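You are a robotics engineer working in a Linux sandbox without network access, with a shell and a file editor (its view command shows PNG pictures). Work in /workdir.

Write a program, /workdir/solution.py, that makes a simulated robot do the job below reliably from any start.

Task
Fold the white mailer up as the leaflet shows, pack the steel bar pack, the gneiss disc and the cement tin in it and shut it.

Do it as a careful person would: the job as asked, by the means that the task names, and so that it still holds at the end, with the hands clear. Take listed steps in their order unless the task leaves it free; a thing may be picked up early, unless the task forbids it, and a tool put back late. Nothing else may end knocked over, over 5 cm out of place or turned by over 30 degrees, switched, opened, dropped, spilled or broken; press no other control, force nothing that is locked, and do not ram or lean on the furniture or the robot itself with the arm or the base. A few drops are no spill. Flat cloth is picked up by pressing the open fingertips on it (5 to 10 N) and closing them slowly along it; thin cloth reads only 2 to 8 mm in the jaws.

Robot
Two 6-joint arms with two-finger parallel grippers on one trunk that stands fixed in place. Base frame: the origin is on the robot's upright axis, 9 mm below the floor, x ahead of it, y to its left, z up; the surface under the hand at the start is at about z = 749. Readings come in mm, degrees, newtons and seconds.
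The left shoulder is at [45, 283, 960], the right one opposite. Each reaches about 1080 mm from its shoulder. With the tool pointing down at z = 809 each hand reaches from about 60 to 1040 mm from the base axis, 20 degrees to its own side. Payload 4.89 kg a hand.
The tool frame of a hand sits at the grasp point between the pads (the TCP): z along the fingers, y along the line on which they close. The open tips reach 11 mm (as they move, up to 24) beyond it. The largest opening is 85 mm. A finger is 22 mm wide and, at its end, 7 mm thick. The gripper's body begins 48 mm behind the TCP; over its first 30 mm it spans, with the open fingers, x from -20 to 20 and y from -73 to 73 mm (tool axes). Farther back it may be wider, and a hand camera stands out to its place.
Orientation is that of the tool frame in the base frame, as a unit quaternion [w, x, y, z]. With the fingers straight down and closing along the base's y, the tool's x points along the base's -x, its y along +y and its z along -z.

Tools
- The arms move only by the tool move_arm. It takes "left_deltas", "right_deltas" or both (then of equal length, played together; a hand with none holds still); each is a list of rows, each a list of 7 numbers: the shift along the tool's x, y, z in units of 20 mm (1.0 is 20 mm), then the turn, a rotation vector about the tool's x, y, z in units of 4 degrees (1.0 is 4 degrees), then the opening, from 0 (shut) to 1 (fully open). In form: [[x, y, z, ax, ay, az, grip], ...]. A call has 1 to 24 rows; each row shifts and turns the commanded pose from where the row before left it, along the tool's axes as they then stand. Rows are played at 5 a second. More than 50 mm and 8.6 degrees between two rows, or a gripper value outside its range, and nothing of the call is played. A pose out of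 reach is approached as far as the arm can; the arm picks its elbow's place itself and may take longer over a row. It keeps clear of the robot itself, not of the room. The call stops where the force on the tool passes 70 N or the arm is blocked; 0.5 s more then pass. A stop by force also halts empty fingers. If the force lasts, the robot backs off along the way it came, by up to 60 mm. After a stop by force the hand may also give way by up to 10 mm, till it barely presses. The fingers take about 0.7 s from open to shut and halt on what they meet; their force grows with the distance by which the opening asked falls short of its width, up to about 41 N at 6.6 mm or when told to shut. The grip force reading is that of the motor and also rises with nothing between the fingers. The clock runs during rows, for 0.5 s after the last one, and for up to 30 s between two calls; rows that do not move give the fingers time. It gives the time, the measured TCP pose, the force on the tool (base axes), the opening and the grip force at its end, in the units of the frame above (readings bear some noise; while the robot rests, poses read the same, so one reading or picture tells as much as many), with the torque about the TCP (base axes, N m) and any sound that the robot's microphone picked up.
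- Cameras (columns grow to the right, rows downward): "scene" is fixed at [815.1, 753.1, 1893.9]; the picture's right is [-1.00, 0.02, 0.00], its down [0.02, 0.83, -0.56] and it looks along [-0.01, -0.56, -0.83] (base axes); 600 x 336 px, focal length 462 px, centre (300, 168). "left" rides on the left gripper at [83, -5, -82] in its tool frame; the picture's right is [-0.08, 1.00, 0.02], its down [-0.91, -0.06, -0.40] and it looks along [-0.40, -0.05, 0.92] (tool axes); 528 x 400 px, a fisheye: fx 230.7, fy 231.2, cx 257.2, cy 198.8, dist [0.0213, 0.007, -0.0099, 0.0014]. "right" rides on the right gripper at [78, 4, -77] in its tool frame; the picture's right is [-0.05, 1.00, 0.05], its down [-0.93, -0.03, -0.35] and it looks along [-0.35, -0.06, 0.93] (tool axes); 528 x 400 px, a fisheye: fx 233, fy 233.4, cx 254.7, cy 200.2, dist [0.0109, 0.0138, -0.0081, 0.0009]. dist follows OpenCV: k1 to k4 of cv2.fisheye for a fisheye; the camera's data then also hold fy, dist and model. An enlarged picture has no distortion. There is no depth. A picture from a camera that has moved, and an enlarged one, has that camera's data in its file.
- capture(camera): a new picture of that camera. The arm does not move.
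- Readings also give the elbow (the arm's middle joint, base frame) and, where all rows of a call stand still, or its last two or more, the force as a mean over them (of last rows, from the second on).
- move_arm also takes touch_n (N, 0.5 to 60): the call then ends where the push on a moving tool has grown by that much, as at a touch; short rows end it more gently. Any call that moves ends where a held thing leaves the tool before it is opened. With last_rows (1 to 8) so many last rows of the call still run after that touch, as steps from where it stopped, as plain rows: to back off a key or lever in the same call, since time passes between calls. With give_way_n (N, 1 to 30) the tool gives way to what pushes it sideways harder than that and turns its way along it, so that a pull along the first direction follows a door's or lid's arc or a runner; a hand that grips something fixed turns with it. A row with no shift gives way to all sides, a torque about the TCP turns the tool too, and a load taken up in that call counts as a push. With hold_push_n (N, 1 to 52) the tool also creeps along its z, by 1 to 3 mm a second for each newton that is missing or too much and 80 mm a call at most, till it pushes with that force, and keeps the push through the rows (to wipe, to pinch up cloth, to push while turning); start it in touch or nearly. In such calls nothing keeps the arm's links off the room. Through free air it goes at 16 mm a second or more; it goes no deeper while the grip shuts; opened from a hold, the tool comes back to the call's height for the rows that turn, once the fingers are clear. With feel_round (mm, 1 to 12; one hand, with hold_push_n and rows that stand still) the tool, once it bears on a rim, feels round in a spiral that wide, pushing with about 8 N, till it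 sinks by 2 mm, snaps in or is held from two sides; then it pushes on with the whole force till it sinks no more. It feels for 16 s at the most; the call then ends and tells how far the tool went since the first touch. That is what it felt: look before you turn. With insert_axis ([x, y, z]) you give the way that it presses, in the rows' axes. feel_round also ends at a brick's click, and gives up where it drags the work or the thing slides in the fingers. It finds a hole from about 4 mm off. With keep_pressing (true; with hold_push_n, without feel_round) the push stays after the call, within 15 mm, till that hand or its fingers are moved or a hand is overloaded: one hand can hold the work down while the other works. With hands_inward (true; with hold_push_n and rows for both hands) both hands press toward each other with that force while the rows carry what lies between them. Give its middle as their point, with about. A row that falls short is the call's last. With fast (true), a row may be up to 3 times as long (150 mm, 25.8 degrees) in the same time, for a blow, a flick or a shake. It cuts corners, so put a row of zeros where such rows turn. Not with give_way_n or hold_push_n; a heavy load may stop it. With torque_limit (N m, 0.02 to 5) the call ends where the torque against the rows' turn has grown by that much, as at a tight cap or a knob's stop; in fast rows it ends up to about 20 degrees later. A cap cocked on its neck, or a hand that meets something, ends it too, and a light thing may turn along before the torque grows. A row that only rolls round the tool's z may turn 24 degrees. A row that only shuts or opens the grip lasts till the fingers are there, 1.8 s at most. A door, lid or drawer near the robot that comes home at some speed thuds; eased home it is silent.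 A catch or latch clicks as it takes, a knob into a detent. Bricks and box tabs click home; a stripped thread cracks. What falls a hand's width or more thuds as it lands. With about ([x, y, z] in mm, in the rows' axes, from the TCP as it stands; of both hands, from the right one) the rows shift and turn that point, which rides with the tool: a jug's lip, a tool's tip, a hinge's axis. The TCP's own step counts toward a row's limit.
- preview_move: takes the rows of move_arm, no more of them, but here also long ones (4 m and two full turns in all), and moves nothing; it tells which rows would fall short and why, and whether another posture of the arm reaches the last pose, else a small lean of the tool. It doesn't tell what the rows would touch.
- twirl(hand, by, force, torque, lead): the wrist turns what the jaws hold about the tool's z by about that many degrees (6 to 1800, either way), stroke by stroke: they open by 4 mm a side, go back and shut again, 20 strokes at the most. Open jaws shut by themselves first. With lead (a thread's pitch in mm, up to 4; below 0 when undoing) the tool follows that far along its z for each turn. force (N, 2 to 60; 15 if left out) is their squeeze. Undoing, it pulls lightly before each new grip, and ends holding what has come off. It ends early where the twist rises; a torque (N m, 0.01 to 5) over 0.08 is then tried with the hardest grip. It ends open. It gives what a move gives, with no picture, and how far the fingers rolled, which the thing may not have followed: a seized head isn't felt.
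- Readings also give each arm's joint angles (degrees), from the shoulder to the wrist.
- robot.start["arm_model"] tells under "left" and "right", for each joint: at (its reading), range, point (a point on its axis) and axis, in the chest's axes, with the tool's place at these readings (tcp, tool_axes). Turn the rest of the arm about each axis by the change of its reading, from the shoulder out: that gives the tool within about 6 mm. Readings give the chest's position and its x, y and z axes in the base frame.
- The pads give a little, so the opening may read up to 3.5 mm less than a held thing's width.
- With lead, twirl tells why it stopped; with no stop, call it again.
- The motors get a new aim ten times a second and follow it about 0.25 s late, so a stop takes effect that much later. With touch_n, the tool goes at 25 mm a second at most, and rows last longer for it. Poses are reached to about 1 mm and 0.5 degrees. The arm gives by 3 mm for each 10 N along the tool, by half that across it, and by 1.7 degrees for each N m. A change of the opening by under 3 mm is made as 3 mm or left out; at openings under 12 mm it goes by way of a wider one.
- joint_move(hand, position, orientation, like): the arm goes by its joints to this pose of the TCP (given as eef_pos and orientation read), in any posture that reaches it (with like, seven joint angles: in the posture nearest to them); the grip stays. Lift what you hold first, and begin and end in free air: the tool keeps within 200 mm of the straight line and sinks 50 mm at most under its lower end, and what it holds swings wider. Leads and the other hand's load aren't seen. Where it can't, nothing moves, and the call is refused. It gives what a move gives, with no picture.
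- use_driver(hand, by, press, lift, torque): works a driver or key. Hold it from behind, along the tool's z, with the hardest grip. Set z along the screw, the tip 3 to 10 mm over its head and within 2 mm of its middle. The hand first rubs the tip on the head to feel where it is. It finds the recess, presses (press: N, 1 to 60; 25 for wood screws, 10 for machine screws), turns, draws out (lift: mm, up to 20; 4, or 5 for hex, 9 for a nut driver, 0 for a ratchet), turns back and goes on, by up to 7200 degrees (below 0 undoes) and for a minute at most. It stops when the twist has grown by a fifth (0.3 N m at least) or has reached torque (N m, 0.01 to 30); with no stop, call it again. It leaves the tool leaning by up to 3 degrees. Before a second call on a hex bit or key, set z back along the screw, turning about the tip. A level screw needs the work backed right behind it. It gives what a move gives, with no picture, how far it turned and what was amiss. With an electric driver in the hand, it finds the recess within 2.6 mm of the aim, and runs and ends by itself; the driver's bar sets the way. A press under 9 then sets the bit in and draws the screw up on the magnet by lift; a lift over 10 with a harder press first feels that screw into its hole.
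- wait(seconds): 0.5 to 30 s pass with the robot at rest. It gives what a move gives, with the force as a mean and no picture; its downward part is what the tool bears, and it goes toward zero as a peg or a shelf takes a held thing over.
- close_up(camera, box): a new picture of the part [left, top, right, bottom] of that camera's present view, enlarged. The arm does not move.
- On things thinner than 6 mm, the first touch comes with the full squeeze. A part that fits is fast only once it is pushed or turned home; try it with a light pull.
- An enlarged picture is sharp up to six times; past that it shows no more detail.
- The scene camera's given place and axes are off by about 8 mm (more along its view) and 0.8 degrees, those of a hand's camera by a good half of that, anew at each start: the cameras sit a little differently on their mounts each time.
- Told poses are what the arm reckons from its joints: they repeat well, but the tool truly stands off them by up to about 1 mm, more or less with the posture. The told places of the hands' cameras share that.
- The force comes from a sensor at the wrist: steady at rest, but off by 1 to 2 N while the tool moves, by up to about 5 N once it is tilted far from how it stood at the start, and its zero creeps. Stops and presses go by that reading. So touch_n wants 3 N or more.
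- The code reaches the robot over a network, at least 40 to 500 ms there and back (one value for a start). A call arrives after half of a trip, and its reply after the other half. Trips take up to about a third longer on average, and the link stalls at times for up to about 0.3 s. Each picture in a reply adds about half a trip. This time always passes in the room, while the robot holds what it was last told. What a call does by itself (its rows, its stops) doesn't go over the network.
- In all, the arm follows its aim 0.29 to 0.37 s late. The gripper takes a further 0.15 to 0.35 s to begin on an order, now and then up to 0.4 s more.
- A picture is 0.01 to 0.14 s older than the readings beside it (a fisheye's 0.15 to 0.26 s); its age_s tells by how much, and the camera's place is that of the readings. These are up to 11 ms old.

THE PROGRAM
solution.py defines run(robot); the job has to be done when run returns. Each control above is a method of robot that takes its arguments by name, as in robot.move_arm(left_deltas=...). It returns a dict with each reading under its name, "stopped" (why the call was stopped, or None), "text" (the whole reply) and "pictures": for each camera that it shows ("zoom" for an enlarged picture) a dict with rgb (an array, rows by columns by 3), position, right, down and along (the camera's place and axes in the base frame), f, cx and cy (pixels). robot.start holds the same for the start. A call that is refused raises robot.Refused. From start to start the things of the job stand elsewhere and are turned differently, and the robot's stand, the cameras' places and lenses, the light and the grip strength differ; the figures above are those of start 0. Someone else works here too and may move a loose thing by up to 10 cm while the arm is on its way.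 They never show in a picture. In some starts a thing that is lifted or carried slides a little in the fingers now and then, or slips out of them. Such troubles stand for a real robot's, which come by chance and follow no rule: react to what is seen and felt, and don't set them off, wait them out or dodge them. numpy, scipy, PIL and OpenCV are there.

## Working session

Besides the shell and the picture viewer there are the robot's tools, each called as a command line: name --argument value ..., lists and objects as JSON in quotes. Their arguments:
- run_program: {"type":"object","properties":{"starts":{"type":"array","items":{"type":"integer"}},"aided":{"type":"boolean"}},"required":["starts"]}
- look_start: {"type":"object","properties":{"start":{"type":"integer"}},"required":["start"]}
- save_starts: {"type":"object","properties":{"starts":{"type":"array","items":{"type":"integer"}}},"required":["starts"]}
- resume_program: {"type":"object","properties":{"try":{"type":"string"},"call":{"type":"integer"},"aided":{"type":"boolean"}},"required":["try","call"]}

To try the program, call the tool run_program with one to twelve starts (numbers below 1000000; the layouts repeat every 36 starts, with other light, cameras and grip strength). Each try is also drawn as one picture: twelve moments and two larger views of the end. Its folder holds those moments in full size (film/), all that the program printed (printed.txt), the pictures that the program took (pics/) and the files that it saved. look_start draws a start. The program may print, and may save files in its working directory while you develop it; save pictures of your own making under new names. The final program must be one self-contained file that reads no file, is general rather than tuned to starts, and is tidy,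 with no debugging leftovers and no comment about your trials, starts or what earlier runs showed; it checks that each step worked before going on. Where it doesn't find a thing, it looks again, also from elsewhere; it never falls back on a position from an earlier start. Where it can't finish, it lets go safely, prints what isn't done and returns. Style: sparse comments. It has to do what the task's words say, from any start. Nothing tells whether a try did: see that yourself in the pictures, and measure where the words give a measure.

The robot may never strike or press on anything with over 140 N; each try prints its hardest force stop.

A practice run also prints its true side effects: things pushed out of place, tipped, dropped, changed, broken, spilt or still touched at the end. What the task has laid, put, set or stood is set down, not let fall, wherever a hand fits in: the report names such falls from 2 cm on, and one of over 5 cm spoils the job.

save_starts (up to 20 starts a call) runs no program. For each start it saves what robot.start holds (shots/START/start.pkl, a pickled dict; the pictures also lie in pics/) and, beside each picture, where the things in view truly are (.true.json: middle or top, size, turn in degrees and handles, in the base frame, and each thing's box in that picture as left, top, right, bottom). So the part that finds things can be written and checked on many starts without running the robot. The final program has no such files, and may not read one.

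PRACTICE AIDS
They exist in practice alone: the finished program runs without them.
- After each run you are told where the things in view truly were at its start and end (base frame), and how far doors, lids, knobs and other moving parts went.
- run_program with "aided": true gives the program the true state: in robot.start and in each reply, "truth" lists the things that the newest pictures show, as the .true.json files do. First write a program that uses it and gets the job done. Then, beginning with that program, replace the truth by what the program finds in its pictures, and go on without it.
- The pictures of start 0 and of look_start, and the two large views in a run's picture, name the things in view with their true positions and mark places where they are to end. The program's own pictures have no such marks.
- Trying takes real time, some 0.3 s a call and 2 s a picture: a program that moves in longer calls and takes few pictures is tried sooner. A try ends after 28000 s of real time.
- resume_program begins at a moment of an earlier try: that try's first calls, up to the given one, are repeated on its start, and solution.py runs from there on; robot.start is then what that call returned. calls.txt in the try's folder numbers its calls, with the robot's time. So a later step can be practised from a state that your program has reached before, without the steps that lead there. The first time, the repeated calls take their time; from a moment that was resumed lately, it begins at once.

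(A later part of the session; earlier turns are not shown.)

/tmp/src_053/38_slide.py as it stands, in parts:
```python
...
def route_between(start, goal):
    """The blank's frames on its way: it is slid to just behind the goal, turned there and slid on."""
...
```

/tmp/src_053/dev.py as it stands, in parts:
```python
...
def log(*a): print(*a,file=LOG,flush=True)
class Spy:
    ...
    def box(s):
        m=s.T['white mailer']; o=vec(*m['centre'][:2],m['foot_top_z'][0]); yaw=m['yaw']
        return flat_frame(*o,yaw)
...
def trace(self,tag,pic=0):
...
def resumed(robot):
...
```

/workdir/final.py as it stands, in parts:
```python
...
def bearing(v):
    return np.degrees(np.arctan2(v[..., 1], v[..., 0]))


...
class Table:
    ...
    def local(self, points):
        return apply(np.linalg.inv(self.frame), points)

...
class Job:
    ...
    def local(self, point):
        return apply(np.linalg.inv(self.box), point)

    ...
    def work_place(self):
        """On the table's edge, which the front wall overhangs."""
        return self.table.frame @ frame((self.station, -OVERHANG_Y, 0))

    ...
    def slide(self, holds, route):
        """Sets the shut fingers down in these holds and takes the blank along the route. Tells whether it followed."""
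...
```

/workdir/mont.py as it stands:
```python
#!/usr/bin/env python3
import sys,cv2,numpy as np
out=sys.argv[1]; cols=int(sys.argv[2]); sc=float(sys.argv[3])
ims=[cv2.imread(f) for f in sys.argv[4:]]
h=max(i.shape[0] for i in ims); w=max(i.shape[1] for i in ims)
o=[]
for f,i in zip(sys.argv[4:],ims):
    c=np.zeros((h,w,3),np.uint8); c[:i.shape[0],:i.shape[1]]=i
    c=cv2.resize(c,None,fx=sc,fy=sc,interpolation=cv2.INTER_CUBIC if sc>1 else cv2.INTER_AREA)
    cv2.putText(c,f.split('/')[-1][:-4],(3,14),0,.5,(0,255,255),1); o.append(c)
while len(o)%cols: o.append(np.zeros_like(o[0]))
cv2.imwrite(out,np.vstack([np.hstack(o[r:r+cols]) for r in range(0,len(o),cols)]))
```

```bash
cd /workdir && cat src/20_arms.py; ./lg.sh 054_start143 | head -150
```

```text
# ---------------------------------------------------------------- the arms

FULL_OPENING = 85.0
PAD = 7.0
SINKING_SPEED = 55
PLATE_X = 175.0
SHOULDER = vec(60, 420, 960)


def tip_length(opening):
    """How far the fingertips reach beyond the TCP."""
    return np.sqrt(57.5 ** 2 - (opening / 2 - 5.5) ** 2) - 33.2


def hand_axes(lean=(0, 0), camera=-90):
    """Tool axes with the wrist leaning by so many degrees toward +x and +y, the camera at that bearing."""
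    down = np.array([[1, 0, 0], [0, -1, 0], [0, 0, -1.0]])
    return turn(vec(-lean[1], lean[0], 0), 1) @ turn(Z, camera) @ down


def hand_pose(tip, lean=(0, 0), camera=-90, opening=0.0, corner=(0, 0)):
    """The TCP's pose that puts the fingertips' middle, or a point that far from it in tool x and y, at tip."""
    R = hand_axes(lean, camera)
    return frame(vec(*tip) - R @ vec(*corner, tip_length(opening)), R)


def mirrored(side, pose):
    """A pose of the right hand in the box frame, or its mirror image for the left hand."""
    return np.diag([side, 1, 1, 1]) @ pose @ np.diag([1, side, 1, 1])


def lean_and_roll(T):
    """A hand's lean, and how far its camera is turned from facing the robot."""
    up = -T[:3, 2]
    lean = np.degrees(np.arccos(np.clip(up[2], -1, 1))) * up[:2] / (np.hypot(*up[:2]) + 1e-9)
    return vec(*lean, wrap(bearing(turn(vec(-lean[1], lean[0], 0), -1) @ T[:3, 0]) - 180))


def wrist_posture(side, T):
    """Mirrored to a left arm and seen from its shoulder: the wrist's centre, its link's way and the arm's heading."""
    z = T[..., :3, 2] * (1, -side, 1)
    wrist = T[..., :3, 3] * (1, -side, 1) - 242.1 * z - SHOULDER
    span = np.maximum(np.hypot(wrist[..., 0], wrist[..., 1]), 134.0)
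    heading = bearing(wrist) + np.degrees(np.arcsin(133.9 / span))
    out = np.stack([cos(heading), sin(heading), 0 * heading], -1)
    return wrist, unit(np.cross(z, np.cross(Z, out))), out


def wrist_balls(side, T):
    """The centres and radii of balls that enclose the wrist and the forearm's end."""
    wrist, link, out = wrist_posture(side, T)
    across = np.cross(Z, out)
    end = wrist - 100 * link + 127 * across
    centres = ([wrist - way * link for way in (0, 60, 120)] + [end + way * across for way in (-65, 0, 40)]
               + [end + way * (0.3 * Z - out) for way in (70, 140, 210)])
    return (np.stack(centres, -2) + SHOULDER) * (1, -side, 1), vec(45, 45, 45, 50, 60, 45, 48, 48, 48)


def joint_room(side, T):
    """About how many degrees the arm keeps from its limits, singular postures, mounting plate and other shoulder."""
    wrist, link, out = wrist_posture(side, T)
    z, x = T[..., :3, 2] * (1, -side, 1), T[..., :3, 0] * (1, -side, 1)
    across, end = np.cross(Z, out), wrist - 100 * link
    r, h = (end * out).sum(-1), end[..., 2]
    elbow = np.degrees(np.arccos(np.clip((r * r + h * h - 425 ** 2 - 392.3 ** 2) / (2 * 425 * 392.3), -1, 1)))
    shoulder = np.degrees(np.arctan2(r, h) - np.arctan2(392.3 * sin(elbow), 425 + 392.3 * cos(elbow)))
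    pitch = shoulder + elbow + np.degrees(np.arctan2(link[..., 2], (link * out).sum(-1)))
    swing = np.degrees(np.arccos(np.abs((z * across).sum(-1))))
    roll = np.degrees(np.arccos(np.clip(-(x * link).sum(-1), -1, 1)))
    plate = np.linalg.norm(np.maximum((end - 20 * link)[..., ::2] - (115, -163), 0), axis=-1) - 45
    other = np.linalg.norm(wrist[..., :2] + (0, 840), axis=-1) - 283 - 0.45 * np.minimum(wrist[..., 2], 100)
    rooms = [elbow - 15, 160 - elbow, 112 - shoulder, 273 - pitch, swing - 10, 175 - roll, plate / 2, other / 3]
    return np.minimum.reduce(rooms)


def leanings(side, tip, camera=180):
    """Poses with the shut fingers at a point, leaning more and more toward the shoulder."""
    toward = unit(vec(60, -420 * side) - tip[:2])
    return (hand_pose(tip, lean * toward, camera) for lean in range(0, 37, 3))


def first_in_reach(side, poses):
    return next((pose for pose in poses if joint_room(side, pose) > 8), None)


def within_reach(side, pose):
    """The pose, with the wrist leaning further toward the shoulder if the arm needs that."""
    axis = unit(np.cross(Z, SHOULDER * (1, -side, 1) - pose[:3, 3]))
    poses = np.array([frame(pose[:3, 3], turn(axis, lean) @ pose[:3, :3]) for lean in range(0, 26, 5)])
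    return poses[np.minimum(joint_room(side, poses), 8).argmax()]


class Arms:
    """Turns paths of poses in the base frame into move_arm calls."""

    def __init__(self, robot):
        self.robot, self.reading = robot, robot.start
        self.aim = {s: self.pose(s) for s in HAND}
        self.opening = {s: min(self.width(s), FULL_OPENING) for s in HAND}
        self.heard, self.carrier, self.pressing = "", None, None
        self.low = 850.0

    def pose(self, side):
        w, x, y, z = self.reading[HAND[side] + "_orientation"]
        return frame(self.reading[HAND[side] + "_eef_pos"], Rotation.from_quat([x, y, z, w]).as_matrix())

    def width(self, side):
        return self.reading[HAND[side] + "_grip_width"]

    def force(self, side):
        return vec(*self.reading[HAND[side] + "_wrist_force"])

    def tip(self, side):
        return apply(self.pose(side), (0, 0, tip_length(self.width(side))))

    def shifted(self, side, shift):
        return frame(shift) @ self.aim[side]

    def note(self, reading):
        self.reading = reading
        self.heard += " ".join(line for line in reading["text"].splitlines() if "sound" in line or "heard" in line)

    def wait(self, seconds):
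        self.note(self.robot.wait(seconds=seconds))

    def rows(self, paths, speed):
        """Evenly timed poses along the paths, one list for each hand."""
        count = max(map(len, paths.values()))
        keys = {}
        for s, path in paths.items():
            poses = [self.aim[s], *path] + [path[-1]] * (count - len(path))
            keys[s] = np.array([[*T[:3, 3], *lean_and_roll(T)] for T in poses])
        costs = []
        for key in keys.values():
            step = np.diff(key, axis=0)
            costs += [np.linalg.norm(step[:, :3], axis=1) * 5 / speed,
                      (np.linalg.norm(step[:, 3:5], axis=1) + abs(step[:, 5])) / 8,
                      -step[:, 2] * (key[1:, 2] < self.low) * 5 / SINKING_SPEED]
        clock = np.r_[0, np.cumsum(np.max(costs, axis=0) + 1e-6)]
        ticks = np.linspace(0, clock[-1], int(np.ceil(clock[-1])) + 1)[1:]
        spaced = {s: np.array([np.interp(ticks, clock, column) for column in k.T]).T for s, k in keys.items()}
        return {s: [frame(k[:3], hand_axes(k[3:5], k[5] + 180)) for k in rows] for s, rows in spaced.items()}

    def move(self, paths, speed=200, opening=None, rest=0, **options):
        """Follows a path with each hand given. Returns whether a touch ended the move."""
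        poses = {s: path + path[-1:] * rest for s, path in self.rows(paths, speed).items()}
        if opening is not None:
            self.opening.update({s: opening for s in paths})
        done = 0
        while done < len(next(iter(poses.values()))):
            deltas = {s: [self.row_to(s, T) for T in path[done:done + 24]] for s, path in poses.items()}
            stopped = self.send(deltas, options)
            if not stopped:
                done += 24
            elif "as was asked" in stopped:
                return True
            elif "left the tool" not in stopped:
                raise Failed("a move was " + stopped)
            elif self.carrier:
                raise Failed("a thing slipped from the fingers")
            else:
                done += int(re.search(r"\d+|$", stopped).group() or 1)
        return False

    def send(self, deltas, options):
        """Plays rows and tells why they ended early. Where the robot has reset its aims, so does this."""
        try:
            self.note(self.robot.move_arm(**{HAND[s] + "_deltas": rows for s, rows in deltas.items()}, **options))
            stopped, short = self.reading["stopped"], "out of reach" in self.reading["text"]
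        except self.robot.Refused as refusal:
            stopped, short = f"refused: {refusal}", False
        missed = max(np.linalg.norm((self.aim[s] - self.pose(s))[:3, 3]) for s in deltas)
        if stopped or short or "hold_push_n" in options:
            self.aim.update({s: self.pose(s) for s in (HAND if stopped else deltas)})
        return stopped or ("out of reach" if short and missed > 9 else None)

    def come_to_rest(self):
        """In free air: lets the hands settle, and corrects any drift of the aims from the robot's own."""
        self.wait(0.5)
        for s in HAND:
            if np.linalg.norm((self.aim[s] - self.pose(s))[:3, 3]) > 1.8:
                self.aim[s] = frame(self.pose(s)[:3, 3], self.aim[s][:3, :3])

    def row_to(self, side, T):
        step, self.aim[side] = np.linalg.inv(self.aim[side]) @ T, T
        spin = Rotation.from_matrix(step[:3, :3]).as_rotvec(degrees=True)
        return np.r_[step[:3, 3] / 20, spin / 4, self.opening[side] / FULL_OPENING].tolist()

    def grip(self, side, opening):
        self.move({side: [self.aim[side]]}, opening=opening)
        return self.width(side)

    def press(self, side, newtons):
        """Presses straight down, and goes on doing so until this hand is moved again."""
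        down = (-self.aim[side][2, :3]).tolist()
        self.pressing = side
        for _ in range(3):
            self.move({side: [self.aim[side]]}, rest=4, hold_push_n=newtons, keep_pressing=True, insert_axis=down)
            if self.force(side)[2] > 0.7 * newtons:
                return
        raise Failed("a hand could not hold the mailer down")

    def let_up(self, side):
        """Ends a press, which has left the commanded pose deeper than the hand."""
        self.pressing = None
        self.move({side: [self.shifted(side, 28 * Z)]})
        self.aim[side] = self.pose(side)
-- 0 finding the mailer and the things
 edge 57 -0.5 0.3
 spot steel bar pack [0.28]
 spot cement tin [0.38]
 spot gneiss disc [0.06]
 >> 17 touch
 edge 57 -0.5 0.3
 spot steel bar pack [0.28]
 spot cement tin [0.38]
 spot gneiss disc [0.06]
== state 1 call 18
station -235.0 shift [0. 39.] 5
z err -0.4
 thing steel bar pack err [-1.6 -1.2] size [69. 45.] [74. 48. 16.] yaw err 1
 thing cement tin err [0.1 -0.7] size [55.4 55.4] [55. 55. 17.] 
 thing gneiss disc err [0.3 -0.5] size [58.8 58.8] [57. 57. 17.] 
-- 1 laying the blank at the table's edge
 park cement tin -1 180 0 [-799.2 160.7 0. ]
 ~~ drift right [-1.8 -1. 1.8] 0.23
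 spot cement tin [0.51]
 thing cement tin err [-1.5 -1. ] size [53.4 53.4] [55. 55. 17.] 
 >> 29 touch
 29 50.5 set down l[-194 140 3] e0 w54 F[0 0 1] r[758 -703 261] e0 w85 F[-1 0 0] box [0 1 0 0] 
 park gneiss disc 1 180 0 [-117.5 477.2 0. ]
 spot gneiss disc [0.06]
 thing gneiss disc err [1.4 1.3] size [56.1 56.1] [57. 57. 17.] 
 park gneiss disc 1 180 0 [-117.5 477.2 0. ]
 spot gneiss disc [0.06]
 thing gneiss disc err [-0.1 0.3] size [57.5 57.5] [57. 57. 17.] 
 park gneiss disc 1 180 0 [-117.5 477.2 0. ]
 spot gneiss disc [0.07]
 thing gneiss disc err [0.8 0.6] size [55.9 55.9] [57. 57. 17.] 
 55 86.4 set down l[-213 -68 263] e1 w85 F[0 0 0] r[524 -79 3] e5 w57 F[0 0 6] box [0 1 0 0] 
 holds {1: ('top', 0), -1: ('top', 180)} 5 5
 box agreed 0.94
 64 98.5 down l[-131 57 3] e2 w0 F[-1 -1 6] r[124 68 8] e1 w0 F[0 -1 0] box [1 0 0 0] 
 65 101.8 slid l[-134 61 3] e6 w0 F[-4 5 10] r[128 67 5] e4 w0 F[-3 2 5] box [-37 47 0 0] 
 box agreed 0.99
 followed False
 holds {1: ('front', 1), -1: ('wing', -1)} 5 5
 box agreed 0.99
 78 113.5 down l[-146 139 0] e2 w0 F[0 -1 5] r[176 -83 0] e2 w0 F[0 -1 2] box [1 0 0 0] 
 79 117.4 slid l[-132 137 0] e5 w0 F[-3 5 8] r[169 -76 0] e3 w0 F[-2 2 5] box [-2 6 1 0] 
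 ~~ drift left [0.9 0.7 1.6] 0.16
 box agreed 0.98
 followed True
 holds {1: ('wing', 1), -1: ('wing', -1)} 24 24
 box agreed 0.85
 92 129.4 down l[-146 140 0] e2 w0 F[0 0 3] r[122 142 7] e2 w0 F[1 0 0] box [1 0 0 0] 
 95 145.8 slid l[-127 134 0] e4 w0 F[-3 -5 10] r[129 135 0] e3 w0 F[-2 4 6] box [3 1 1 0] 
 ~~ drift left [-1.8 -1.8 -0.2] 0.11
 box agreed 0.9
 followed True
 holds {1: ('wing', 1), -1: ('wing', -1)} 13 13
 box agreed 0.92
108 156.8 down l[-147 139 0] e2 w0 F[-1 0 6] r[147 139 0] e2 w0 F[-1 0 3] box [0 0 0 0] 
 >> 109 touch
109 159.2 slid l[-131 134 0] e0 w0 F[1 2 6] r[129 135 0] e0 w0 F[1 -2 2] box [5 -1 1 0] 
 ~~ drift left [1.2 0.5 2.7] 0.23
 box agreed 0.97
 followed False
 holds {1: ('top', 0), -1: ('top', 180)} 5 5
 box agreed 0.91
122 170.6 down l[-132 58 3] e2 w0 F[-1 0 3] r[134 62 3] e2 w0 F[2 -5 10] box [1 1 0 0] 
 >> 123 touch
123 172.0 slid l[-131 62 3] e0 w0 F[0 1 0] r[135 60 3] e0 w0 F[0 -1 1] box [4 0 0 0] 
 box agreed 0.93
 followed False
 holds {1: ('wing', 1), -1: ('wing', -1)} 5 5
 box agreed 0.92
136 183.6 down l[-148 138 0] e2 w0 F[-1 -1 6] r[146 139 0] e2 w0 F[0 -1 4] box [0 0 0 0] 
 >> 137 touch
137 185.8 slid l[-127 139 0] e0 w0 F[0 3 6] r[132 129 0] e0 w0 F[1 -2 3] box [3 -1 -2 0] 
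 ~~ drift right [-0.3 0.6 2.5] 0.26
 ~~ drift left [1.5 0.1 3.1] 0.23
 box agreed 0.9
 followed False
 holds {1: ('top', 0), -1: ('top', 180)} 5 5
 box agreed 0.92
150 197.2 down l[-132 59 3] e2 w0 F[-1 -1 5] r[133 62 3] e2 w0 F[0 -1 5] box [1 0 0 0] 
 >> 151 touch
151 199.3 slid l[-133 64 3] e0 w0 F[0 1 2] r[133 59 3] e0 w0 F[0 -1 1] box [10 1 4 0] 
 box agreed 0.92
 followed False
 holds {1: ('wing', 1), -1: ('wing', -1)} 5 5
 box agreed 0.92
164 210.9 down l[-148 139 0] e2 w0 F[-1 -1 6] r[146 139 0] e2 w0 F[0 -1 4] box [1 0 0 0] 
 >> 165 touch
165 213.5 slid l[-128 138 0] e0 w0 F[0 0 0] r[132 130 0] e0 w0 F[1 -3 6] box [3 -1 -1 0] 
 ~~ drift right [-1.2 -0.1 2.8] 0.00
 box agreed 1.0
 followed False
 holds {1: ('top', 0), -1: ('top', 180)} 5 5
 ~~ drift right [0.7 -0.2 -0.3] 0.54
 box agreed 0.91
178 224.7 down l[-133 59 3] e2 w0 F[-1 0 3] r[133 60 3] e2 w0 F[0 -1 3] box [0 0 0 0] 
 >> 179 touch
179 226.4 slid l[-133 56 3] e0 w0 F[0 2 3] r[133 65 3] e0 w0 F[0 0 0] box [11 5 4 0] 
 box agreed 0.93
 followed False
 holds {1: ('wing', 1), -1: ('wing', -1)} 5 5
 box agreed 0.94
192 237.8 down l[-148 138 0] e2 w0 F[0 -1 5] r[147 138 0] e2 w0 F[0 -2 5] box [0 0 -1 0] 
 >> 193 touch
193 240.2 slid l[-133 134 0] e0 w0 F[2 2 6] r[126 124 0] e0 w0 F[1 -4 6] box [-5 -6 -2 0] 
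 ~~ drift right [-0.3 0.3 3.3] 0.00
 ~~ drift left [1.2 0.6 3.2] 0.11
 box agreed 0.92
 followed False
 holds {1: ('top', 0), -1: ('top', 180)} 5 5
 box agreed 0.91
206 251.4 down l[-133 59 3] e2 w0 F[0 0 4] r[133 62 3] e2 w0 F[-1 0 3] box [1 1 0 0] 
 >> 207 touch
207 253.3 slid l[-133 62 3] e0 w0 F[-1 1 0] r[133 60 3] e0 w0 F[0 -1 1] box [9 2 4 0] 
 box agreed 0.94
 followed False
 holds {1: ('wing', 1), -1: ('wing', -1)} 5 5
 box agreed 0.95
220 264.8 down l[-148 139 0] e2 w0 F[-1 -1 7] r[146 138 0] e2 w0 F[0 -1 5] box [0 1 0 0] 
221 267.9 slid l[-131 132 0] e3 w0 F[-4 -6 10] r[128 134 0] e3 w0 F[-1 3 6] box [5 -1 2 0] 
 box agreed 0.96
 followed True
 holds {1: ('wing', 1), -1: ('wing', -1)} 7 7
 box agreed 0.99
234 279.1 down l[-148 138 0] e2 w0 F[-1 -2 8] r[146 136 0] e2 w0 F[0 -2 5] box [-1 0 0 0] 
235 283.2 slid l[-129 135 0] e3 w0 F[-1 4 6] r[130 135 0] e3 w0 F[1 3 6] box [1 3 0 0] 
 box agreed 1.0
 followed True
 box agreed 0.9
 edge 37 -0.5 0.2
251 297.8 studied l[-170 49 170] e1 w0 F[0 1 -1] r[170 49 170] e1 w0 F[0 0 0] box [0 0 0 0] 
== state 2 call 251
-- 2 raising the back wall
254 309.2 tipped l[-110 287 43] e1 w0 F[0 -1 -1] r[1 -121 -8] e1 w85 F[0 0 4] box [0 -4 0 16] fw=-4
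255 310.5 under l[-66 270 42] e1 w0 F[0 -2 -1] r[0 -121 -8] e1 w85 F[-1 0 3] box [0 -4 0 16] fw=-4
257 315.0 pressed l[-66 270 42] e1 w0 F[0 -1 -2] r[1 -28 11] e0 w86 F[5 4 34] box [0 -1 0 0] bw=11 fw=1 l=9 tf=1
259 328.1 held l[1 25 32] e6 w0 F[-1 8 8] r[1 -28 11] e0 w86 F[4 4 37] box [0 -1 0 0] bw=142 fw=1 lbe=-14 l=-8 rbe=-14
 fits 0.74 0.74 {'front': 0, ('front ear', 1): -3, ('front ear', -1): -3, 'back': 81, 'lid': 0, 'flap': -1, ('wing', 1): 0, ('wing', -1): 1, ('back ear', 1): 0, ('back ear', -1): 0}
 fits 0.74 0.74 {'front': 0, ('front ear', 1): -3, ('front ear', -1): -3, 'back': 81, 'lid': 0, 'flap': -1, ('wing', 1): 0, ('wing', -1): 1, ('back ear', 1): 0, ('back ear', -1): 0}
267 338.3 inspected l[-222 -71 169] e1 w0 F[0 0 -1] r[219 -67 170] e1 w0 F[-1 -1 -1] box [-2 -1 0 0] 
== state 3 call 267
-- 3 raising the front wall
272 361.9 held l[-28 16 3] e1 w0 F[0 -5 35] r[40 -29 28] e5 w0 F[0 -11 5] box [-2 1 0 0] bw=80 fw=145 lfe=-23 rfe=-23
 fits 0.71 0.71 {'front': 84, ('front ear', 1): -9, ('front ear', -1): -10, 'back': 81, 'lid': -2, 'flap': 3, ('wing', 1): -2, ('wing', -1): 3, ('back ear', 1): -1, ('back ear', -1): 0}
 fits 0.70 0.70 {'front': 84, ('front ear', 1): -9, ('front ear', -1): -10, 'back': 81, 'lid': -1, 'flap': -1, ('wing', 1): -3, ('wing', -1): 2, ('back ear', 1): -1, ('back ear', -1): 0}
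280 371.9 inspected l[-222 -71 170] e0 w0 F[0 0 -1] r[219 -74 171] e2 w0 F[0 -1 0] box [-4 -2 0 0] lfe=-8 rfe=-8
== state 4 call 280
-- 4 folding the left ears in
284 386.7 ear l[-63 -39 20] e1 w0 F[1 0 0] r[29 0 3] e0 w0 F[5 -7 36] box [-4 -2 0 0] bw=80 fw=80 lfe=160 rfe=-8
288 401.0 ear l[-64 40 21] e1 w0 F[1 -1 -1] r[28 0 3] e0 w0 F[3 -7 36] box [-4 -2 0 0] bw=73 fw=80 lbe=163 lfe=91 rfe=-8
```

```bash
cd /workdir && ls runs/054_start143; sed -n '30,56p;105,112p;120,125p' runs/054_start143/calls.txt | cut -c1-260; cat src/dev.py | head -150
```

```text
calls.txt
film
film.png
log.txt
looks.pkl
pics
printed.txt
solution.py
state_1.pkl
state_10.pkl
state_11.pkl
state_2.pkl
state_3.pkl
state_4.pkl
state_5.pkl
state_6.pkl
state_7.pkl
state_8.pkl
state_9.pkl
30 51.8 s move_arm
31 53.1 s move_arm
32 57.5 s move_arm
33 58.5 s wait
34 58.6 s capture
35 58.7 s capture
36 61.0 s move_arm
37 62.8 s move_arm
38 64.4 s move_arm
39 66.8 s move_arm
40 68.0 s move_arm
41 69.2 s move_arm
42 70.2 s wait
43 70.3 s capture
44 70.3 s capture
45 71.8 s move_arm
46 72.9 s wait
47 73.0 s capture
48 73.0 s capture
49 75.3 s move_arm
50 77.1 s move_arm
51 79.1 s move_arm
52 80.2 s move_arm
53 83.1 s move_arm
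54 84.5 s move_arm
55 86.4 s move_arm
56 88.3 s move_arm
105 151.9 s capture
106 152.0 s capture
107 154.9 s move_arm
108 156.8 s move_arm
109 159.2 s move_arm
110 160.2 s move_arm
111 161.8 s move_arm
112 162.8 s wait
120 165.7 s capture
121 168.7 s move_arm
122 170.6 s move_arm
123 172.0 s move_arm
124 173.1 s move_arm
125 174.6 s move_arm


import time, traceback
np.set_printoptions(precision=1,suppress=True,linewidth=220)
LOG=open('log.txt','w')
def log(*a): print(*a,file=LOG,flush=True)
class Spy:
    def __init__(s,robot):
        s.r=robot; s.start=robot.start; s.Refused=robot.Refused; s.T={}; s.n=0; s.see(robot.start); globals()['AIDED']=bool(s.T)
    def see(s,r):
        t=r.get('truth') or []
        if isinstance(t,dict): t=t['things']
        s.live=[k['name'].replace('white mailer ','') for k in t]
        s.T.update(zip(s.live,t))
    def __getattr__(s,n):
        def f(**k):
            r=getattr(s.r,n)(**k); s.n+=1; s.see(r)
            for l in r['text'].splitlines():
                if n in('move_arm','wait') and not l.startswith(('left_','right_','chest','clock')) and 'joints allow' not in l and 'stops so far' not in l: log('      >>',s.n,'touch' if 'as was asked' in l else l[:220])
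            return r
        return f
    def box(s):
        m=s.T['white mailer']; o=vec(*m['centre'][:2],m['foot_top_z'][0]); yaw=m['yaw']
        return flat_frame(*o,yaw)
    def angles(s):
        return ' '.join('%s=%.0f'%(''.join(w[0] for w in n.split()),s.T[n]['now']) for n in sorted(s.live) if abs(s.T[n].get('now',0))>=1 and (not ONLY or any(o in n for o in ONLY)))
def zoombox(cam,p,hw):
    d=p-cam['position']; z=d@cam['along']; u=cam['cx']+cam['f']*(d@cam['right'])/z; v=cam['cy']+cam['f']*(d@cam['down'])/z; w=cam['f']*hw/z
    return [max(0,int(u-w*1.78)),max(0,int(v-w)),min(600,int(u+w*1.78)),min(336,int(v+w))]
def trace(self,tag,pic=0):
    a=self.arms; r=a.robot
    if pic and PICS:
        if not hasattr(self,'_cam'): self._cam=r.capture(camera='scene')['pictures']['scene']
        r.close_up(camera='scene',box=zoombox(self._cam,apply(self.box,(0,0,60)),150))
        if WATCH: r.capture(camera=WATCH)
    b=np.linalg.inv(self.box)@r.box() if AIDED else np.eye(4)
    log('%3d %5.1f %-10s'%(r.n,a.reading['clock'],tag),*['%s%s e%.0f w%.0f F%s'%(HAND[h][0],self.local(a.tip(h)).round().astype(int),np.linalg.norm((a.pose(h)-a.aim[h])[:3,3]),a.width(h),(self.box[:3,:3].T@a.force(h)).round().astype(int)) for h in(-1,1)],
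        'box',np.r_[b[:2,3],bearing(b[:3,0]),r.T['white mailer']['tilt'] if AIDED else 0].round().astype(int),r.angles())
Job.trace=trace
def trace_thing(self,t):
    k=self.arms.robot.T.get(t.name)
    if k: log('   thing',t.name,'err',(t.middle[:2]-k['centre'][:2]),'size',vec(t.length,t.width),vec(*k['size']),'yaw err %.0f'%(wrap(2*(bearing(t.place[:3,0])-k['yaw']))/2) if t.name==PACK else '')
Job.trace_thing=trace_thing
WATCH=None
PICS=True
def true_thing(r,n,z):
    t=r.T[n]; return Thing(n,flat_frame(*t['centre'][:2],z,t['yaw']),*t['size'][:2])
_rows=Arms.rows
def rows(self,paths,speed):
    o=_rows(self,paths,speed)
    for s,p in o.items():
        m=joint_room(s,np.array(p)).min()
        if m<0: log('      !! room',HAND[s],round(m))
    return o
Arms.rows=rows
_ctr=Arms.come_to_rest
def ctr(self):
    old=dict(self.aim); _ctr(self)
    for h in HAND:
        d=np.linalg.inv(old[h])@self.pose(h); a=np.linalg.norm(Rotation.from_matrix(d[:3,:3]).as_rotvec(degrees=True))
        if np.linalg.norm(d[:3,3])>1.8 or a>.5: log('      ~~ drift',HAND[h],d[:3,3],'%.2f'%a)
Arms.come_to_rest=ctr
ONLY=()
import pickle, sys
LOOKS=open('looks.pkl','wb')
_look=Job.look
def look(self,*sides,tag=None):
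    V=_look(self,*sides); r=self.arms.robot; a=self.arms
    if AIDED: self._cam=r.capture(camera='scene')['pictures']['scene']
    tag=tag or sys._getframe(1).f_code.co_name
    pickle.dump(dict(tag=tag,n=r.n,box=self.box,T=dict(r.T),live=r.live,views=[({**v.lens,'rgb':cv2.imencode('.png',v.lens['rgb'])[1]},v.side,v.mount.copy(),a.pose(v.side),a.width(v.side)) for v in V]),LOOKS); LOOKS.flush()
    return V
Job.look=look
def save_state(self,tag):
    log('== state',tag,'call',self.arms.robot.n)
    pickle.dump(dict(box=self.box,mounts=self.mounts,table=self.table.__dict__,station=self.station,more=dict(shift=self.shift),things={n:t.__dict__ for n,t in self.things.items()},opening=self.arms.opening,aim=self.arms.aim,angles=getattr(self,'angles',{})),open(f'state_{tag}.pkl','wb'))
Job.save_state=save_state
def resumed(robot):
    import base64,zlib
    r=Spy(robot); j=Job(r); s=pickle.loads(zlib.decompress(base64.b64decode(STATE)))
    j.box,j.mounts,j.station=s['box'],s['mounts'],s['station']; j.angles.update(s['angles']); j.arms.low=j.box[2,3]+85
    j.table=Table.__new__(Table); j.table.__dict__.update(s['table']); t=j.table
    t.cells=grid(t.frame,(-t.SEARCHED,0),(0,900),t.STEP); t.room=t.room.astype(float)*4
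    for n,d in s['things'].items():
        j.things[n]=Thing.__new__(Thing); j.things[n].__dict__.update(d)
    j.__dict__.update(s.get('more',{}))
    for h in HAND:
        if j.arms.width(h)<5: j.arms.opening[h]=0
    j._cam=r.capture(camera='scene')['pictures']['scene']; globals()['AIDED']=bool(r.T)
    return r,j
```

```bash
cd /workdir && cat src/play.py; cat src/exp_full.py; cat st.py; cat build.sh; sed -i "s/'touch' if 'as was asked' in l else l\[:220\]/'touch' if 'as was asked' in l and k.get('touch_n',0)<25 else l[:320]/" src/dev.py; grep -n "touch_n" src/dev.py
```

```text
def play(j,first=0,last=99):
    r=j.arms.robot
    try:
        for k,(n,f) in list(enumerate(j.steps()))[first:last]:
            log('--',k,n); f(); j.save_state(k+1)
            if k==0:
                log('station',j.station,'shift',j.shift[:2,3],round(bearing(j.shift[:3,0])))
                if AIDED: log('z err %.1f'%(j.box[2,3]-r.box()[2,3]))
                for t in j.things.values(): j.trace_thing(t)
        j.trace('end',1); print('done')
    except Exception as e:
        log(traceback.format_exc()); j.trace('error',1); print('FAILED',n,e)
        if isinstance(e,Failed): j.back_off()
def play(j,first=0,last=99):
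    r=j.arms.robot
    try:
        for k,(n,f) in list(enumerate(j.steps()))[first:last]:
            log('--',k,n); f(); j.save_state(k+1)
            if k==0:
                log('station',j.station,'shift',j.shift[:2,3],round(bearing(j.shift[:3,0])))
                if AIDED: log('z err %.1f'%(j.box[2,3]-r.box()[2,3]))
                for t in j.things.values(): j.trace_thing(t)
        j.trace('end',1); print('done')
    except Exception as e:
        log(traceback.format_exc()); j.trace('error',1); print('FAILED',n,e)
        if isinstance(e,Failed): j.back_off()
def run(robot):
    play(Job(Spy(robot)))
#!/usr/bin/env python3
"""./st.py RUN_start tag : embeds a saved state for resumed()"""
import sys,pickle,base64,zlib,numpy as np
s=pickle.load(open(f'/workdir/runs/{sys.argv[1]}/state_{sys.argv[2]}.pkl','rb')); s['table'].pop('cells'); s['table']['room']=np.uint8(np.minimum(s['table']['room'],200)/4)
open('/workdir/src/state.py','w').write('STATE=%r\n'%base64.b64encode(zlib.compress(pickle.dumps(s))))
#!/bin/bash
# ./build.sh [final] : dev build, or final build with the log/trace lines stripped
cd /workdir; cat src/[1-9]*.py > final.py; grep -v '^ *log(\|^ *self\.trace' final.py > clean.py
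if [ "$1" = final ]; then cp clean.py solution.py; else cat final.py src/dev.py src/state.py src/exp.py > solution.py; fi; python3 -m py_compile solution.py
19:                if n in('move_arm','wait') and not l.startswith(('left_','right_','chest','clock')) and 'joints allow' not in l and 'stops so far' not in l: log('      >>',s.n,'touch' if 'as was asked' in l and k.get('touch_n',0)<25 else l[:320])
```

```bash
cd /workdir && sed -n '95,104p' runs/054_start143/calls.txt; ./st.py 054_start143 1; cat src/38_slide.py | head -120; cat > src/exp.py <<'EOF'
def run(robot):
    r,j=resumed(robot)
    z=j.box[2,3]; j.box=r.box(); j.box[2,3]=z
    for k in range(3):
        route=route_between(j.box,j.work_place())[:24]
        log('route',len(route),j.box[:3,3],bearing(j.box[:3,0]),j.work_place()[:3,3],bearing(j.work_place()[:3,0]),j.table.local(j.box[:3,3]))
        log(j.slide({1: ('wing', 1), -1: ('wing', -1)} if k%2==0 else {1: ('top', 0), -1: ('top', 180)},route))
        j.trace('x',1)
EOF
./build.sh
```

```text
95 145.8 s move_arm
96 146.9 s move_arm
97 148.3 s move_arm
98 149.4 s wait
99 149.5 s capture
100 149.6 s capture
101 149.7 s capture
102 150.7 s move_arm
103 151.7 s wait
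104 151.8 s capture


# ---------------------------------------------------------------- sliding the flat blank

# The inner corners on the blank's right, each as two edges: a point and the outward normal.
NOOKS = {
    "wing": [((115, 121.2), (0.069, 0.998)), ((110, 136), (0.573, -0.819))],
    "front": [((156.3, -80), (1, 0)), ((160, -63), (0, -1))],
    "back": [((156.3, 80), (1, 0)), ((160, 63), (0, 1))],
    "flap": [((86.5, 260), (1, 0)), ((118, 229.3), (0.329, 0.944))],
}
# A hold is such a corner on either side, or a made-up one on top of the blank.
HOLDS = {(name, s): np.array(edges) * (s, 1) for name, edges in NOOKS.items() for s in HAND}
TOP_HOLD = vec([(106, 0), (0.7, 0.7)], [(106, 0), (0.7, -0.7)])
HOLDS |= {("top", a): TOP_HOLD @ turn(Z, -a)[:2, :2] + (BLANK_MIDDLE[:2], (0, 0)) for a in range(0, 360, 45)}
ON_TOP = [(("top", a), ("top", a + 180)) for a in range(0, 180, 45)]
IN_NOOKS = [(("wing", 1), ("wing", -1))]
IN_NOOKS += [(("front", s), (other, -s)) for other in ("wing", "flap", "back") for s in HAND]
FINGERTIP = vec(*itertools.product(range(-11, 12), np.linspace(-PAD, PAD, 15), (0, -1.5, -3)))


def seat(side, blank, hold, gap=0):
    """The pose with the shut fingers standing in a hold, a gap from both its edges; None if out of reach."""
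    points, normals = np.moveaxis(HOLDS[hold], 1, 0)
    edges, height = (points * normals).sum(1), CARD * (hold[0] == "top")
    out = blank[:3, :2] @ np.linalg.solve(normals, (1, 1))
    for pose in leanings(side, apply(blank, (*np.linalg.solve(normals, edges + 12), 0))):
        tip = (FINGERTIP + tip_length(0) * Z) @ (blank[:3, :3].T @ pose[:3, :3]).T
        foot = tip[tip[:, 2] <= tip[:, 2].min() + CARD, :2]
        x, y = np.linalg.solve(normals, edges - (foot @ normals.T).min(0))
        pose[:3, 3] = apply(blank, (x, y, height - tip[:, 2].min()))
        if joint_room(side, np.array([pose, frame(7 * out) @ pose @ frame(-130 * Z)])).min() > 3:
            return frame(gap * out) @ pose
    return None


def apart(first, second):
    """How far the mailer's sides move from one frame to the other."""
    return np.linalg.norm(apply(first - second, [(-150, 0, 0), (150, 0, 0)]), axis=1).max()


def route_between(start, goal):
    """The blank's frames on its way: it is slid to just behind the goal, turned there and slid on."""
    first = np.linalg.inv(goal) @ start
    yaw = bearing(first[:3, 0])
    turning = BLANK_MIDDLE + min(abs(yaw), 35) * Y
    stations = np.c_[[apply(first, BLANK_MIDDLE), turning, turning, BLANK_MIDDLE - 2 * Y], (yaw, yaw, 0, 0)]
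    steps = [stations[:1]]
    for a, b in zip(stations, stations[1:]):
        steps.append(np.linspace(a, b, int(np.linalg.norm((b - a) * (1, 1, 1, 3)) / 15) + 2)[1:])
    return [goal @ flat_frame(*step) @ frame(-BLANK_MIDDLE) for step in np.concatenate(steps)]


def choose_holds(route, pairs, table):
    """A hold for each hand, such that both can go farthest along the route, and how far that is."""
    def possible(blank, holds):
        right, left = poses = [seat(side, blank, holds[side]) for side in HAND]
        standing = all(pose is not None and table.bears(apply(pose, tip_length(0) * Z)) for pose in poses)
        return standing and left[1, 3] - right[1, 3] > 110
    best = ({}, 0)
    for holds in [dict(zip(HAND, pair[::order])) for pair in pairs for order in (1, -1)]:
        count = next((i for i, blank in enumerate(route) if not possible(blank, holds)), len(route))
        if count > best[1]:
            best = (holds, count)
        if count == len(route):
            break
    return best


def choose_push(blank, goal, pairs):
    """For a blank that only the left hand reaches: a hold from which to push it through its middle, and its way."""
    options = []
    for hold in dict.fromkeys(itertools.chain(*pairs)):
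        pose = seat(-1, blank, hold)
        if pose is not None:
            way = unit((apply(blank, BLANK_MIDDLE) - apply(pose, tip_length(0) * Z)) * (1, 1, 0))
            route = [frame(distance * way) @ blank for distance in range(0, 91, 15)]
            if all(seat(-1, step, hold) is not None for step in route):
                options.append((way @ (apply(goal, BLANK_MIDDLE) - apply(blank, BLANK_MIDDLE)), {-1: hold}, route))
    if not options:
        raise Failed("the blank is out of reach")
    return max(options, key=lambda option: option[0])[1:]
```

resume_program --try "054_start143" --call 101 --aided true

```text
start 143: the program ran to its end; ended at 191 s after 46 calls; force stops 0; side effects: none; picture: runs/055_start143/film.png
truly, at the start (base frame, mm): white mailer middle [595.0, 439.0, 734.0], turned -57.0 degrees; steel bar pack middle [611.0, 789.0, 741.0], turned 82.0 degrees; white mailer inside top [598.0, 441.0, 736.0], turned -57.0 degrees; gneiss disc middle [486.0, 79.0, 742.0], turned -135.0 degrees; cement tin middle [560.0, 158.0, 741.0], turned 159.0 degrees; white mailer left outer wall middle [521.0, 552.0, 734.0], turned to 0.0 degrees (shut 90.0, open 0.0); white mailer left wall top middle [502.0, 581.0, 734.0], turned to 0.0 degrees (shut 90.0, open 0.0); white mailer left inner wall middle [483.0, 610.0, 734.0], turned to 0.0 degrees (shut 90.0, open 0.0); white mailer left back ear middle [602.0, 596.0, 734.0], turned to 0.0 degrees (shut 90.0, open 0.0); white mailer left front ear middle [448.0, 496.0, 734.0], turned to -0.0 degrees (shut 90.0, open 0.0); white mailer back wall middle [673.0, 490.0, 734.0], turned to -0.0 degrees (shut 90.0, open 0.0); white mailer left lid wing middle [687.0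, 637.0, 734.0], turned to 0.0 degrees (shut 90.0, open 0.0); white mailer front wall middle [517.0, 388.0, 734.0], turned to 0.0 degrees (shut 90.0, open 0.0); white mailer right front ear middle [588.0, 282.0, 734.0], turned to -0.0 degrees (shut 90.0, open 0.0); white mailer lid middle [749.0, 540.0, 734.0], turned to -0.0 degrees (shut 90.0, open 0.0); white mailer right inner wall middle [707.0, 268.0, 734.0], turned to 0.0 degrees (shut 90.0, open 0.0)
truly, at the end (base frame, mm): white mailer middle [472.0, 96.0, 734.0], turned -71.0 degrees; steel bar pack middle [611.0, 789.0, 741.0], turned 82.0 degrees; white mailer inside top [476.0, 98.0, 736.0], turned -71.0 degrees; gneiss disc middle [813.0, -43.0, 742.0], turned -135.0 degrees; cement tin middle [605.0, 678.0, 741.0], turned 159.0 degrees; white mailer right back ear middle [600.0, 5.0, 734.0], turned to 0.0 degrees (shut 90.0, open 0.0); white mailer left back ear middle [518.0, 247.0, 734.0], turned to 0.0 degrees (shut 90.0, open 0.0); white mailer right lid wing middle [685.0, 47.0, 734.0], turned to 0.0 degrees (shut 90.0, open 0.0); white mailer left lid wing middle [610.0, 266.0, 734.0], turned to 0.0 degrees (shut 90.0, open 0.0); white mailer back wall middle [560.0, 127.0, 734.0], turned to -0.0 degrees (shut 90.0, open 0.0); white mailer right outer wall middle [516.0, -31.0, 734.0], turned to -0.0 degrees (shut 90.0, open 0.0); white mailer lid middle [647.0, 156.0, 734.0], turned to 0.0 degrees (shut 90.0, open 0.0); white mailer left outer wall middle [428.0, 224.0, 734.0], turned to -0.0 degrees (shut 90.0, open 0.0); white mailer right wall top middle [527.0, -64.0, 734.0], turned to 0.1 degrees (shut 90.0, open 0.0); white mailer left wall top middle [417.0, 257.0, 734.0], turned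 to 0.2 degrees (shut 90.0, open 0.0); white mailer left inner wall middle [406.0, 290.0, 735.0], turned to -0.1 degrees (shut 90.0, open 0.0)
truly, parts that move: white mailer left outer wall turns from 90 (shut) to 0 (open) degrees: 0 at the start, 0 to 0.2 on the way, -0 at the end; white mailer left wall top turns from 90 (shut) to 0 (open) degrees: 0 at the start, 0 to 0.2 on the way, 0.2 at the end; white mailer left inner wall turns from 90 (shut) to 0 (open) degrees: 0 at the start, -0.1 to 0 on the way, -0.1 at the end; white mailer left back ear turns from 90 (shut) to 0 (open) degrees: 0 at the start, 0 to 0.1 on the way, 0 at the end; white mailer left front ear turns from 90 (shut) to 0 (open) degrees: -0 at the start, -0 to -0 on the way, 0 at the end; white mailer back wall turns from 90 (shut) to 0 (open) degrees: -0 at the start, -0 to -0 on the way, -0 at the end; white mailer left lid wing turns from 90 (shut) to 0 (open) degrees: 0 at the start, 0 to 0 on the way, 0 at the end; white mailer front wall turns from 90 (shut) to 0 (open) degrees: 0 at the start, 0 to 0 on the way, 0 at the end
```

```bash
cd /workdir && cat runs/055_start143/log.txt | cut -c1-400
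```

```text
route 13 [482.   87.  732.6] -61.0 [438.2 132.3 732.6] -98.70000000000013 [-196.9  130.2    0. ]
   box agreed 0.89
  8 156.8 down       l[-145  140    0] e2 w0 F[-1 -1  6] r[147 139   0] e2 w0 F[-1  0  3] box [0 0 0 0] 
      >> 9 stopped in row 11 (left hand): the force on the tool changed by as much as was asked; the commanded pose now lies on the row's line, as far along as the tool got
  9 159.7 slid       l[-130  135    0] e0 w0 F[2 2 6] r[129 136   0] e0 w0 F[ 1 -1  4] box [6 0 1 0] 
      ~~ drift right [-0.1  1.   2.5] 0.16
      ~~ drift left [1.3 0.1 2.6] 0.26
   box agreed 0.95
False
 16 163.3 x          l[-133  137  134] e0 w0 F[1 1 0] r[126 133 135] e0 w0 F[-1 -1 -1] box [0 0 0 0] 
route 11 [477.5  92.  732.6] -68.86220871507649 [438.2 132.3 732.6] -98.70000000000013 [-201.1  124.9    0. ]
   box agreed 0.9
 23 171.2 down       l[-133   59    3] e2 w0 F[-1  0  4] r[134  61   3] e2 w0 F[ 0 -2  4] box [1 1 0 0] 
      >> 24 stopped in row 7 (left hand): the force on the tool changed by as much as was asked; the commanded pose now lies on the row's line, as far along as the tool got
 24 173.1 slid       l[-133   57    3] e0 w0 F[0 1 1] r[133  63   3] e0 w0 F[-1 -1  1] box [12  6  5  0] 
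   box agreed 0.92
False
 31 176.8 x          l[-140   65  140] e1 w0 F[ 0  0 -1] r[126  48 140] e0 w0 F[ 0  0 -1] box [1 1 0 0] 
route 11 [477.1  92.2 732.6] -68.89596577891585 [438.2 132.3 732.6] -98.70000000000013 [-201.3  124.5    0. ]
   box agreed 0.91
 38 184.8 down       l[-148  139    0] e2 w0 F[-1 -1  4] r[147 138   0] e2 w0 F[ 0 -1  5] box [1 1 0 0] 
      >> 39 stopped in row 9 (left hand): the force on the tool changed by as much as was asked; the commanded pose now lies on the row's line, as far along as the tool got
 39 187.1 slid       l[-132  136    0] e0 w0 F[ 0  0 -1] r[126 124   0] e0 w0 F[ 1 -2  3] box [-5 -3 -2  0] 
      ~~ drift right [-0.7  0.3  2.8] 0.16
   box agreed 0.95
False
 46 190.7 x          l[-133  135  137] e1 w0 F[0 0 0] r[127 134 134] e0 w0 F[ 0  0 -1] box [1 0 0 0] 
```

```bash
cd /workdir && cat src/10_geom.py | sed -n 1,140p; ls runs/055_start143/pics | head -40; grep -l "followed False" runs/05[02]_*/log.txt | while read f; do echo $f; grep -B3 "followed False" $f | grep "touch\|slid"; done
```

```text
"""Folds the white mailer as its leaflet shows, packs three things in it and shuts it.

Lengths are in mm, angles in degrees. The box frame lies on the table under the middle of
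the mailer's floor: x to its right, y toward the lid, z up. A side is +1 (right) or -1 (left).
"""
import contextlib
import itertools
import re
from functools import partial

import cv2
import numpy as np
from scipy import ndimage
from scipy.optimize import least_squares
from scipy.spatial.transform import Rotation

X, Y, Z = np.eye(3)
HAND = {1: "right", -1: "left"}


class Failed(Exception):
    """A step did not work."""


def vec(*values):
    return np.array(values, float)


def unit(v):
    v = np.asarray(v, float)
    return v / np.linalg.norm(v, axis=-1, keepdims=True)


def sin(degrees):
    return np.sin(np.radians(degrees))


def cos(degrees):
    return np.cos(np.radians(degrees))


def bearing(v):
    return np.degrees(np.arctan2(v[..., 1], v[..., 0]))


def wrap(degrees):
    return (degrees + 180) % 360 - 180


def turn(axis, degrees):
    return Rotation.from_rotvec(np.asarray(axis) * np.radians(degrees)).as_matrix()


def frame(origin, axes=np.eye(3)):
    T = np.eye(4)
    T[:3, :3], T[:3, 3] = axes, origin
    return T


def flat_frame(x, y, z, yaw):
    return frame((x, y, z), turn(Z, yaw))


def apply(T, points):
    return np.asarray(points, float) @ T[:3, :3].T + T[:3, 3]


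# ---------------------------------------------------------------- the mailer's die cut

CARD = 3.0
HALF_DEPTH = 61.5
EAR_X, SIDE_X, TOP_X, INNER_X, END_X = 100.0, 103.3, 166.2, 173.1, 233.0
LID_Y, FLAP_Y, END_Y, WING_X = 124.5, 244.0, 301.0, 91.7
HEIGHT = 64.5
BLANK_MIDDLE = vec(0, 60, 0)


def die_cut():
    """Each panel's parent, a point of its crease, the crease's axis and its flat outline."""
    def both(half):
        return half + [(-x, y) for x, y in half[::-1]]

    d = HALF_DEPTH
    panels = {
        "floor": (None, (0, 0), X, both([(SIDE_X, -d), (SIDE_X, d)])),
        "front": ("floor", (0, -d), -X, both([(0.1, -113.7), (5.3, -115.1), (9.1, -119), (10.5, -124.2),
                                              (EAR_X, -124.2), (EAR_X, -d)])),
        "back": ("floor", (0, d), X, both([(EAR_X, d), (EAR_X, LID_Y)])),
        "lid": ("back", (0, LID_Y), X, both([(WING_X, LID_Y), (WING_X, FLAP_Y)])),
        "flap": ("lid", (0, FLAP_Y), X, both([(86.5, FLAP_Y), (86.5, 279), (83.6, 290), (75.5, 298), (64.5, END_Y)])),
    }
    ear = [(EAR_X, 64.6), (152.3, 64.6), (156.3, 68.5), (156.3, 106), (131.6, 120), (EAR_X, 122.2)]
    wing = [(WING_X, 128), (100, 129), (120, 143), (133, 159), (144.8, 179), (144.8, 220), (WING_X, 238.5)]
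    for s in HAND:
        for name, parent, x, outline in (
                ("front ear", "front", EAR_X, [(x, -y) for x, y in ear[::-1]]),
                ("back ear", "back", EAR_X, ear),
                ("wing", "lid", WING_X, wing),
                ("outer", "floor", SIDE_X, [(SIDE_X, -63), (TOP_X, -63), (TOP_X, 63), (SIDE_X, 63)]),
                ("top", ("outer", s), TOP_X, [(TOP_X, -59), (INNER_X, -58.7), (INNER_X, 58.7), (TOP_X, 59)]),
                ("inner", ("top", s), INNER_X, [(INNER_X, -58.7), (END_X, -55.5), (END_X, 55.5), (INNER_X, 58.7)])):
            panels[name, s] = (parent, (s * x, 0), -s * Y, [(s * u, v) for u, v in outline[::s]])
    return panels


PANELS = die_cut()


def panel_frames(angles):
    """What takes each flat panel to its place in the box frame, at these crease angles."""
    frames = {None: np.eye(4)}
    for name, (parent, crease, axis, _) in PANELS.items():
        R, pivot = turn(axis, angles.get(name, 0.0)), vec(*crease, CARD / 2)
        frames[name] = frames[parent] @ frame(pivot - R @ pivot, R)
    return frames


def outside(name, angles, u, v):
    """Where the point (u, v) of a flat panel's underside is at these crease angles."""
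    return apply(panel_frames(angles)[name], (u, v, 0))
124_scene.json
124_scene.png
125_scene.json
125_scene.png
128_right.json
128_right.png
129_left.json
129_left.png
130_scene.json
130_scene.png
138_right.json
138_right.png
139_left.json
139_left.png
140_scene.json
140_scene.png
141_zoom.json
141_zoom.png
144_right.json
144_right.png
145_left.json
145_left.png
146_scene.json
146_scene.png
154_right.json
154_right.png
155_left.json
155_left.png
156_scene.json
156_scene.png
157_zoom.json
157_zoom.png
160_right.json
160_right.png
161_left.json
161_left.png
162_scene.json
162_scene.png
170_right.json
170_right.png
runs/050_start91/log.txt
 80 121.8 slid       l[-132   63    3] e5 w0 F[-1  4  7] r[128  38   3] e4 w0 F[1 3 6] box [-4 -7 -2  0] 
runs/052_start93/log.txt
 81 140.6 slid       l[-131   63    3] e4 w0 F[0 3 8] r[129  38   3] e4 w0 F[1 3 8] box [-5 -9 -3  0] 
```

```bash
cd /workdir && ./mont.py pics/m.png 2 1.4 runs/055_start143/pics/141_zoom.png runs/055_start143/pics/140_scene.png runs/055_start143/pics/139_left.png runs/055_start143/pics/138_right.png
```

```text
(no output)
```

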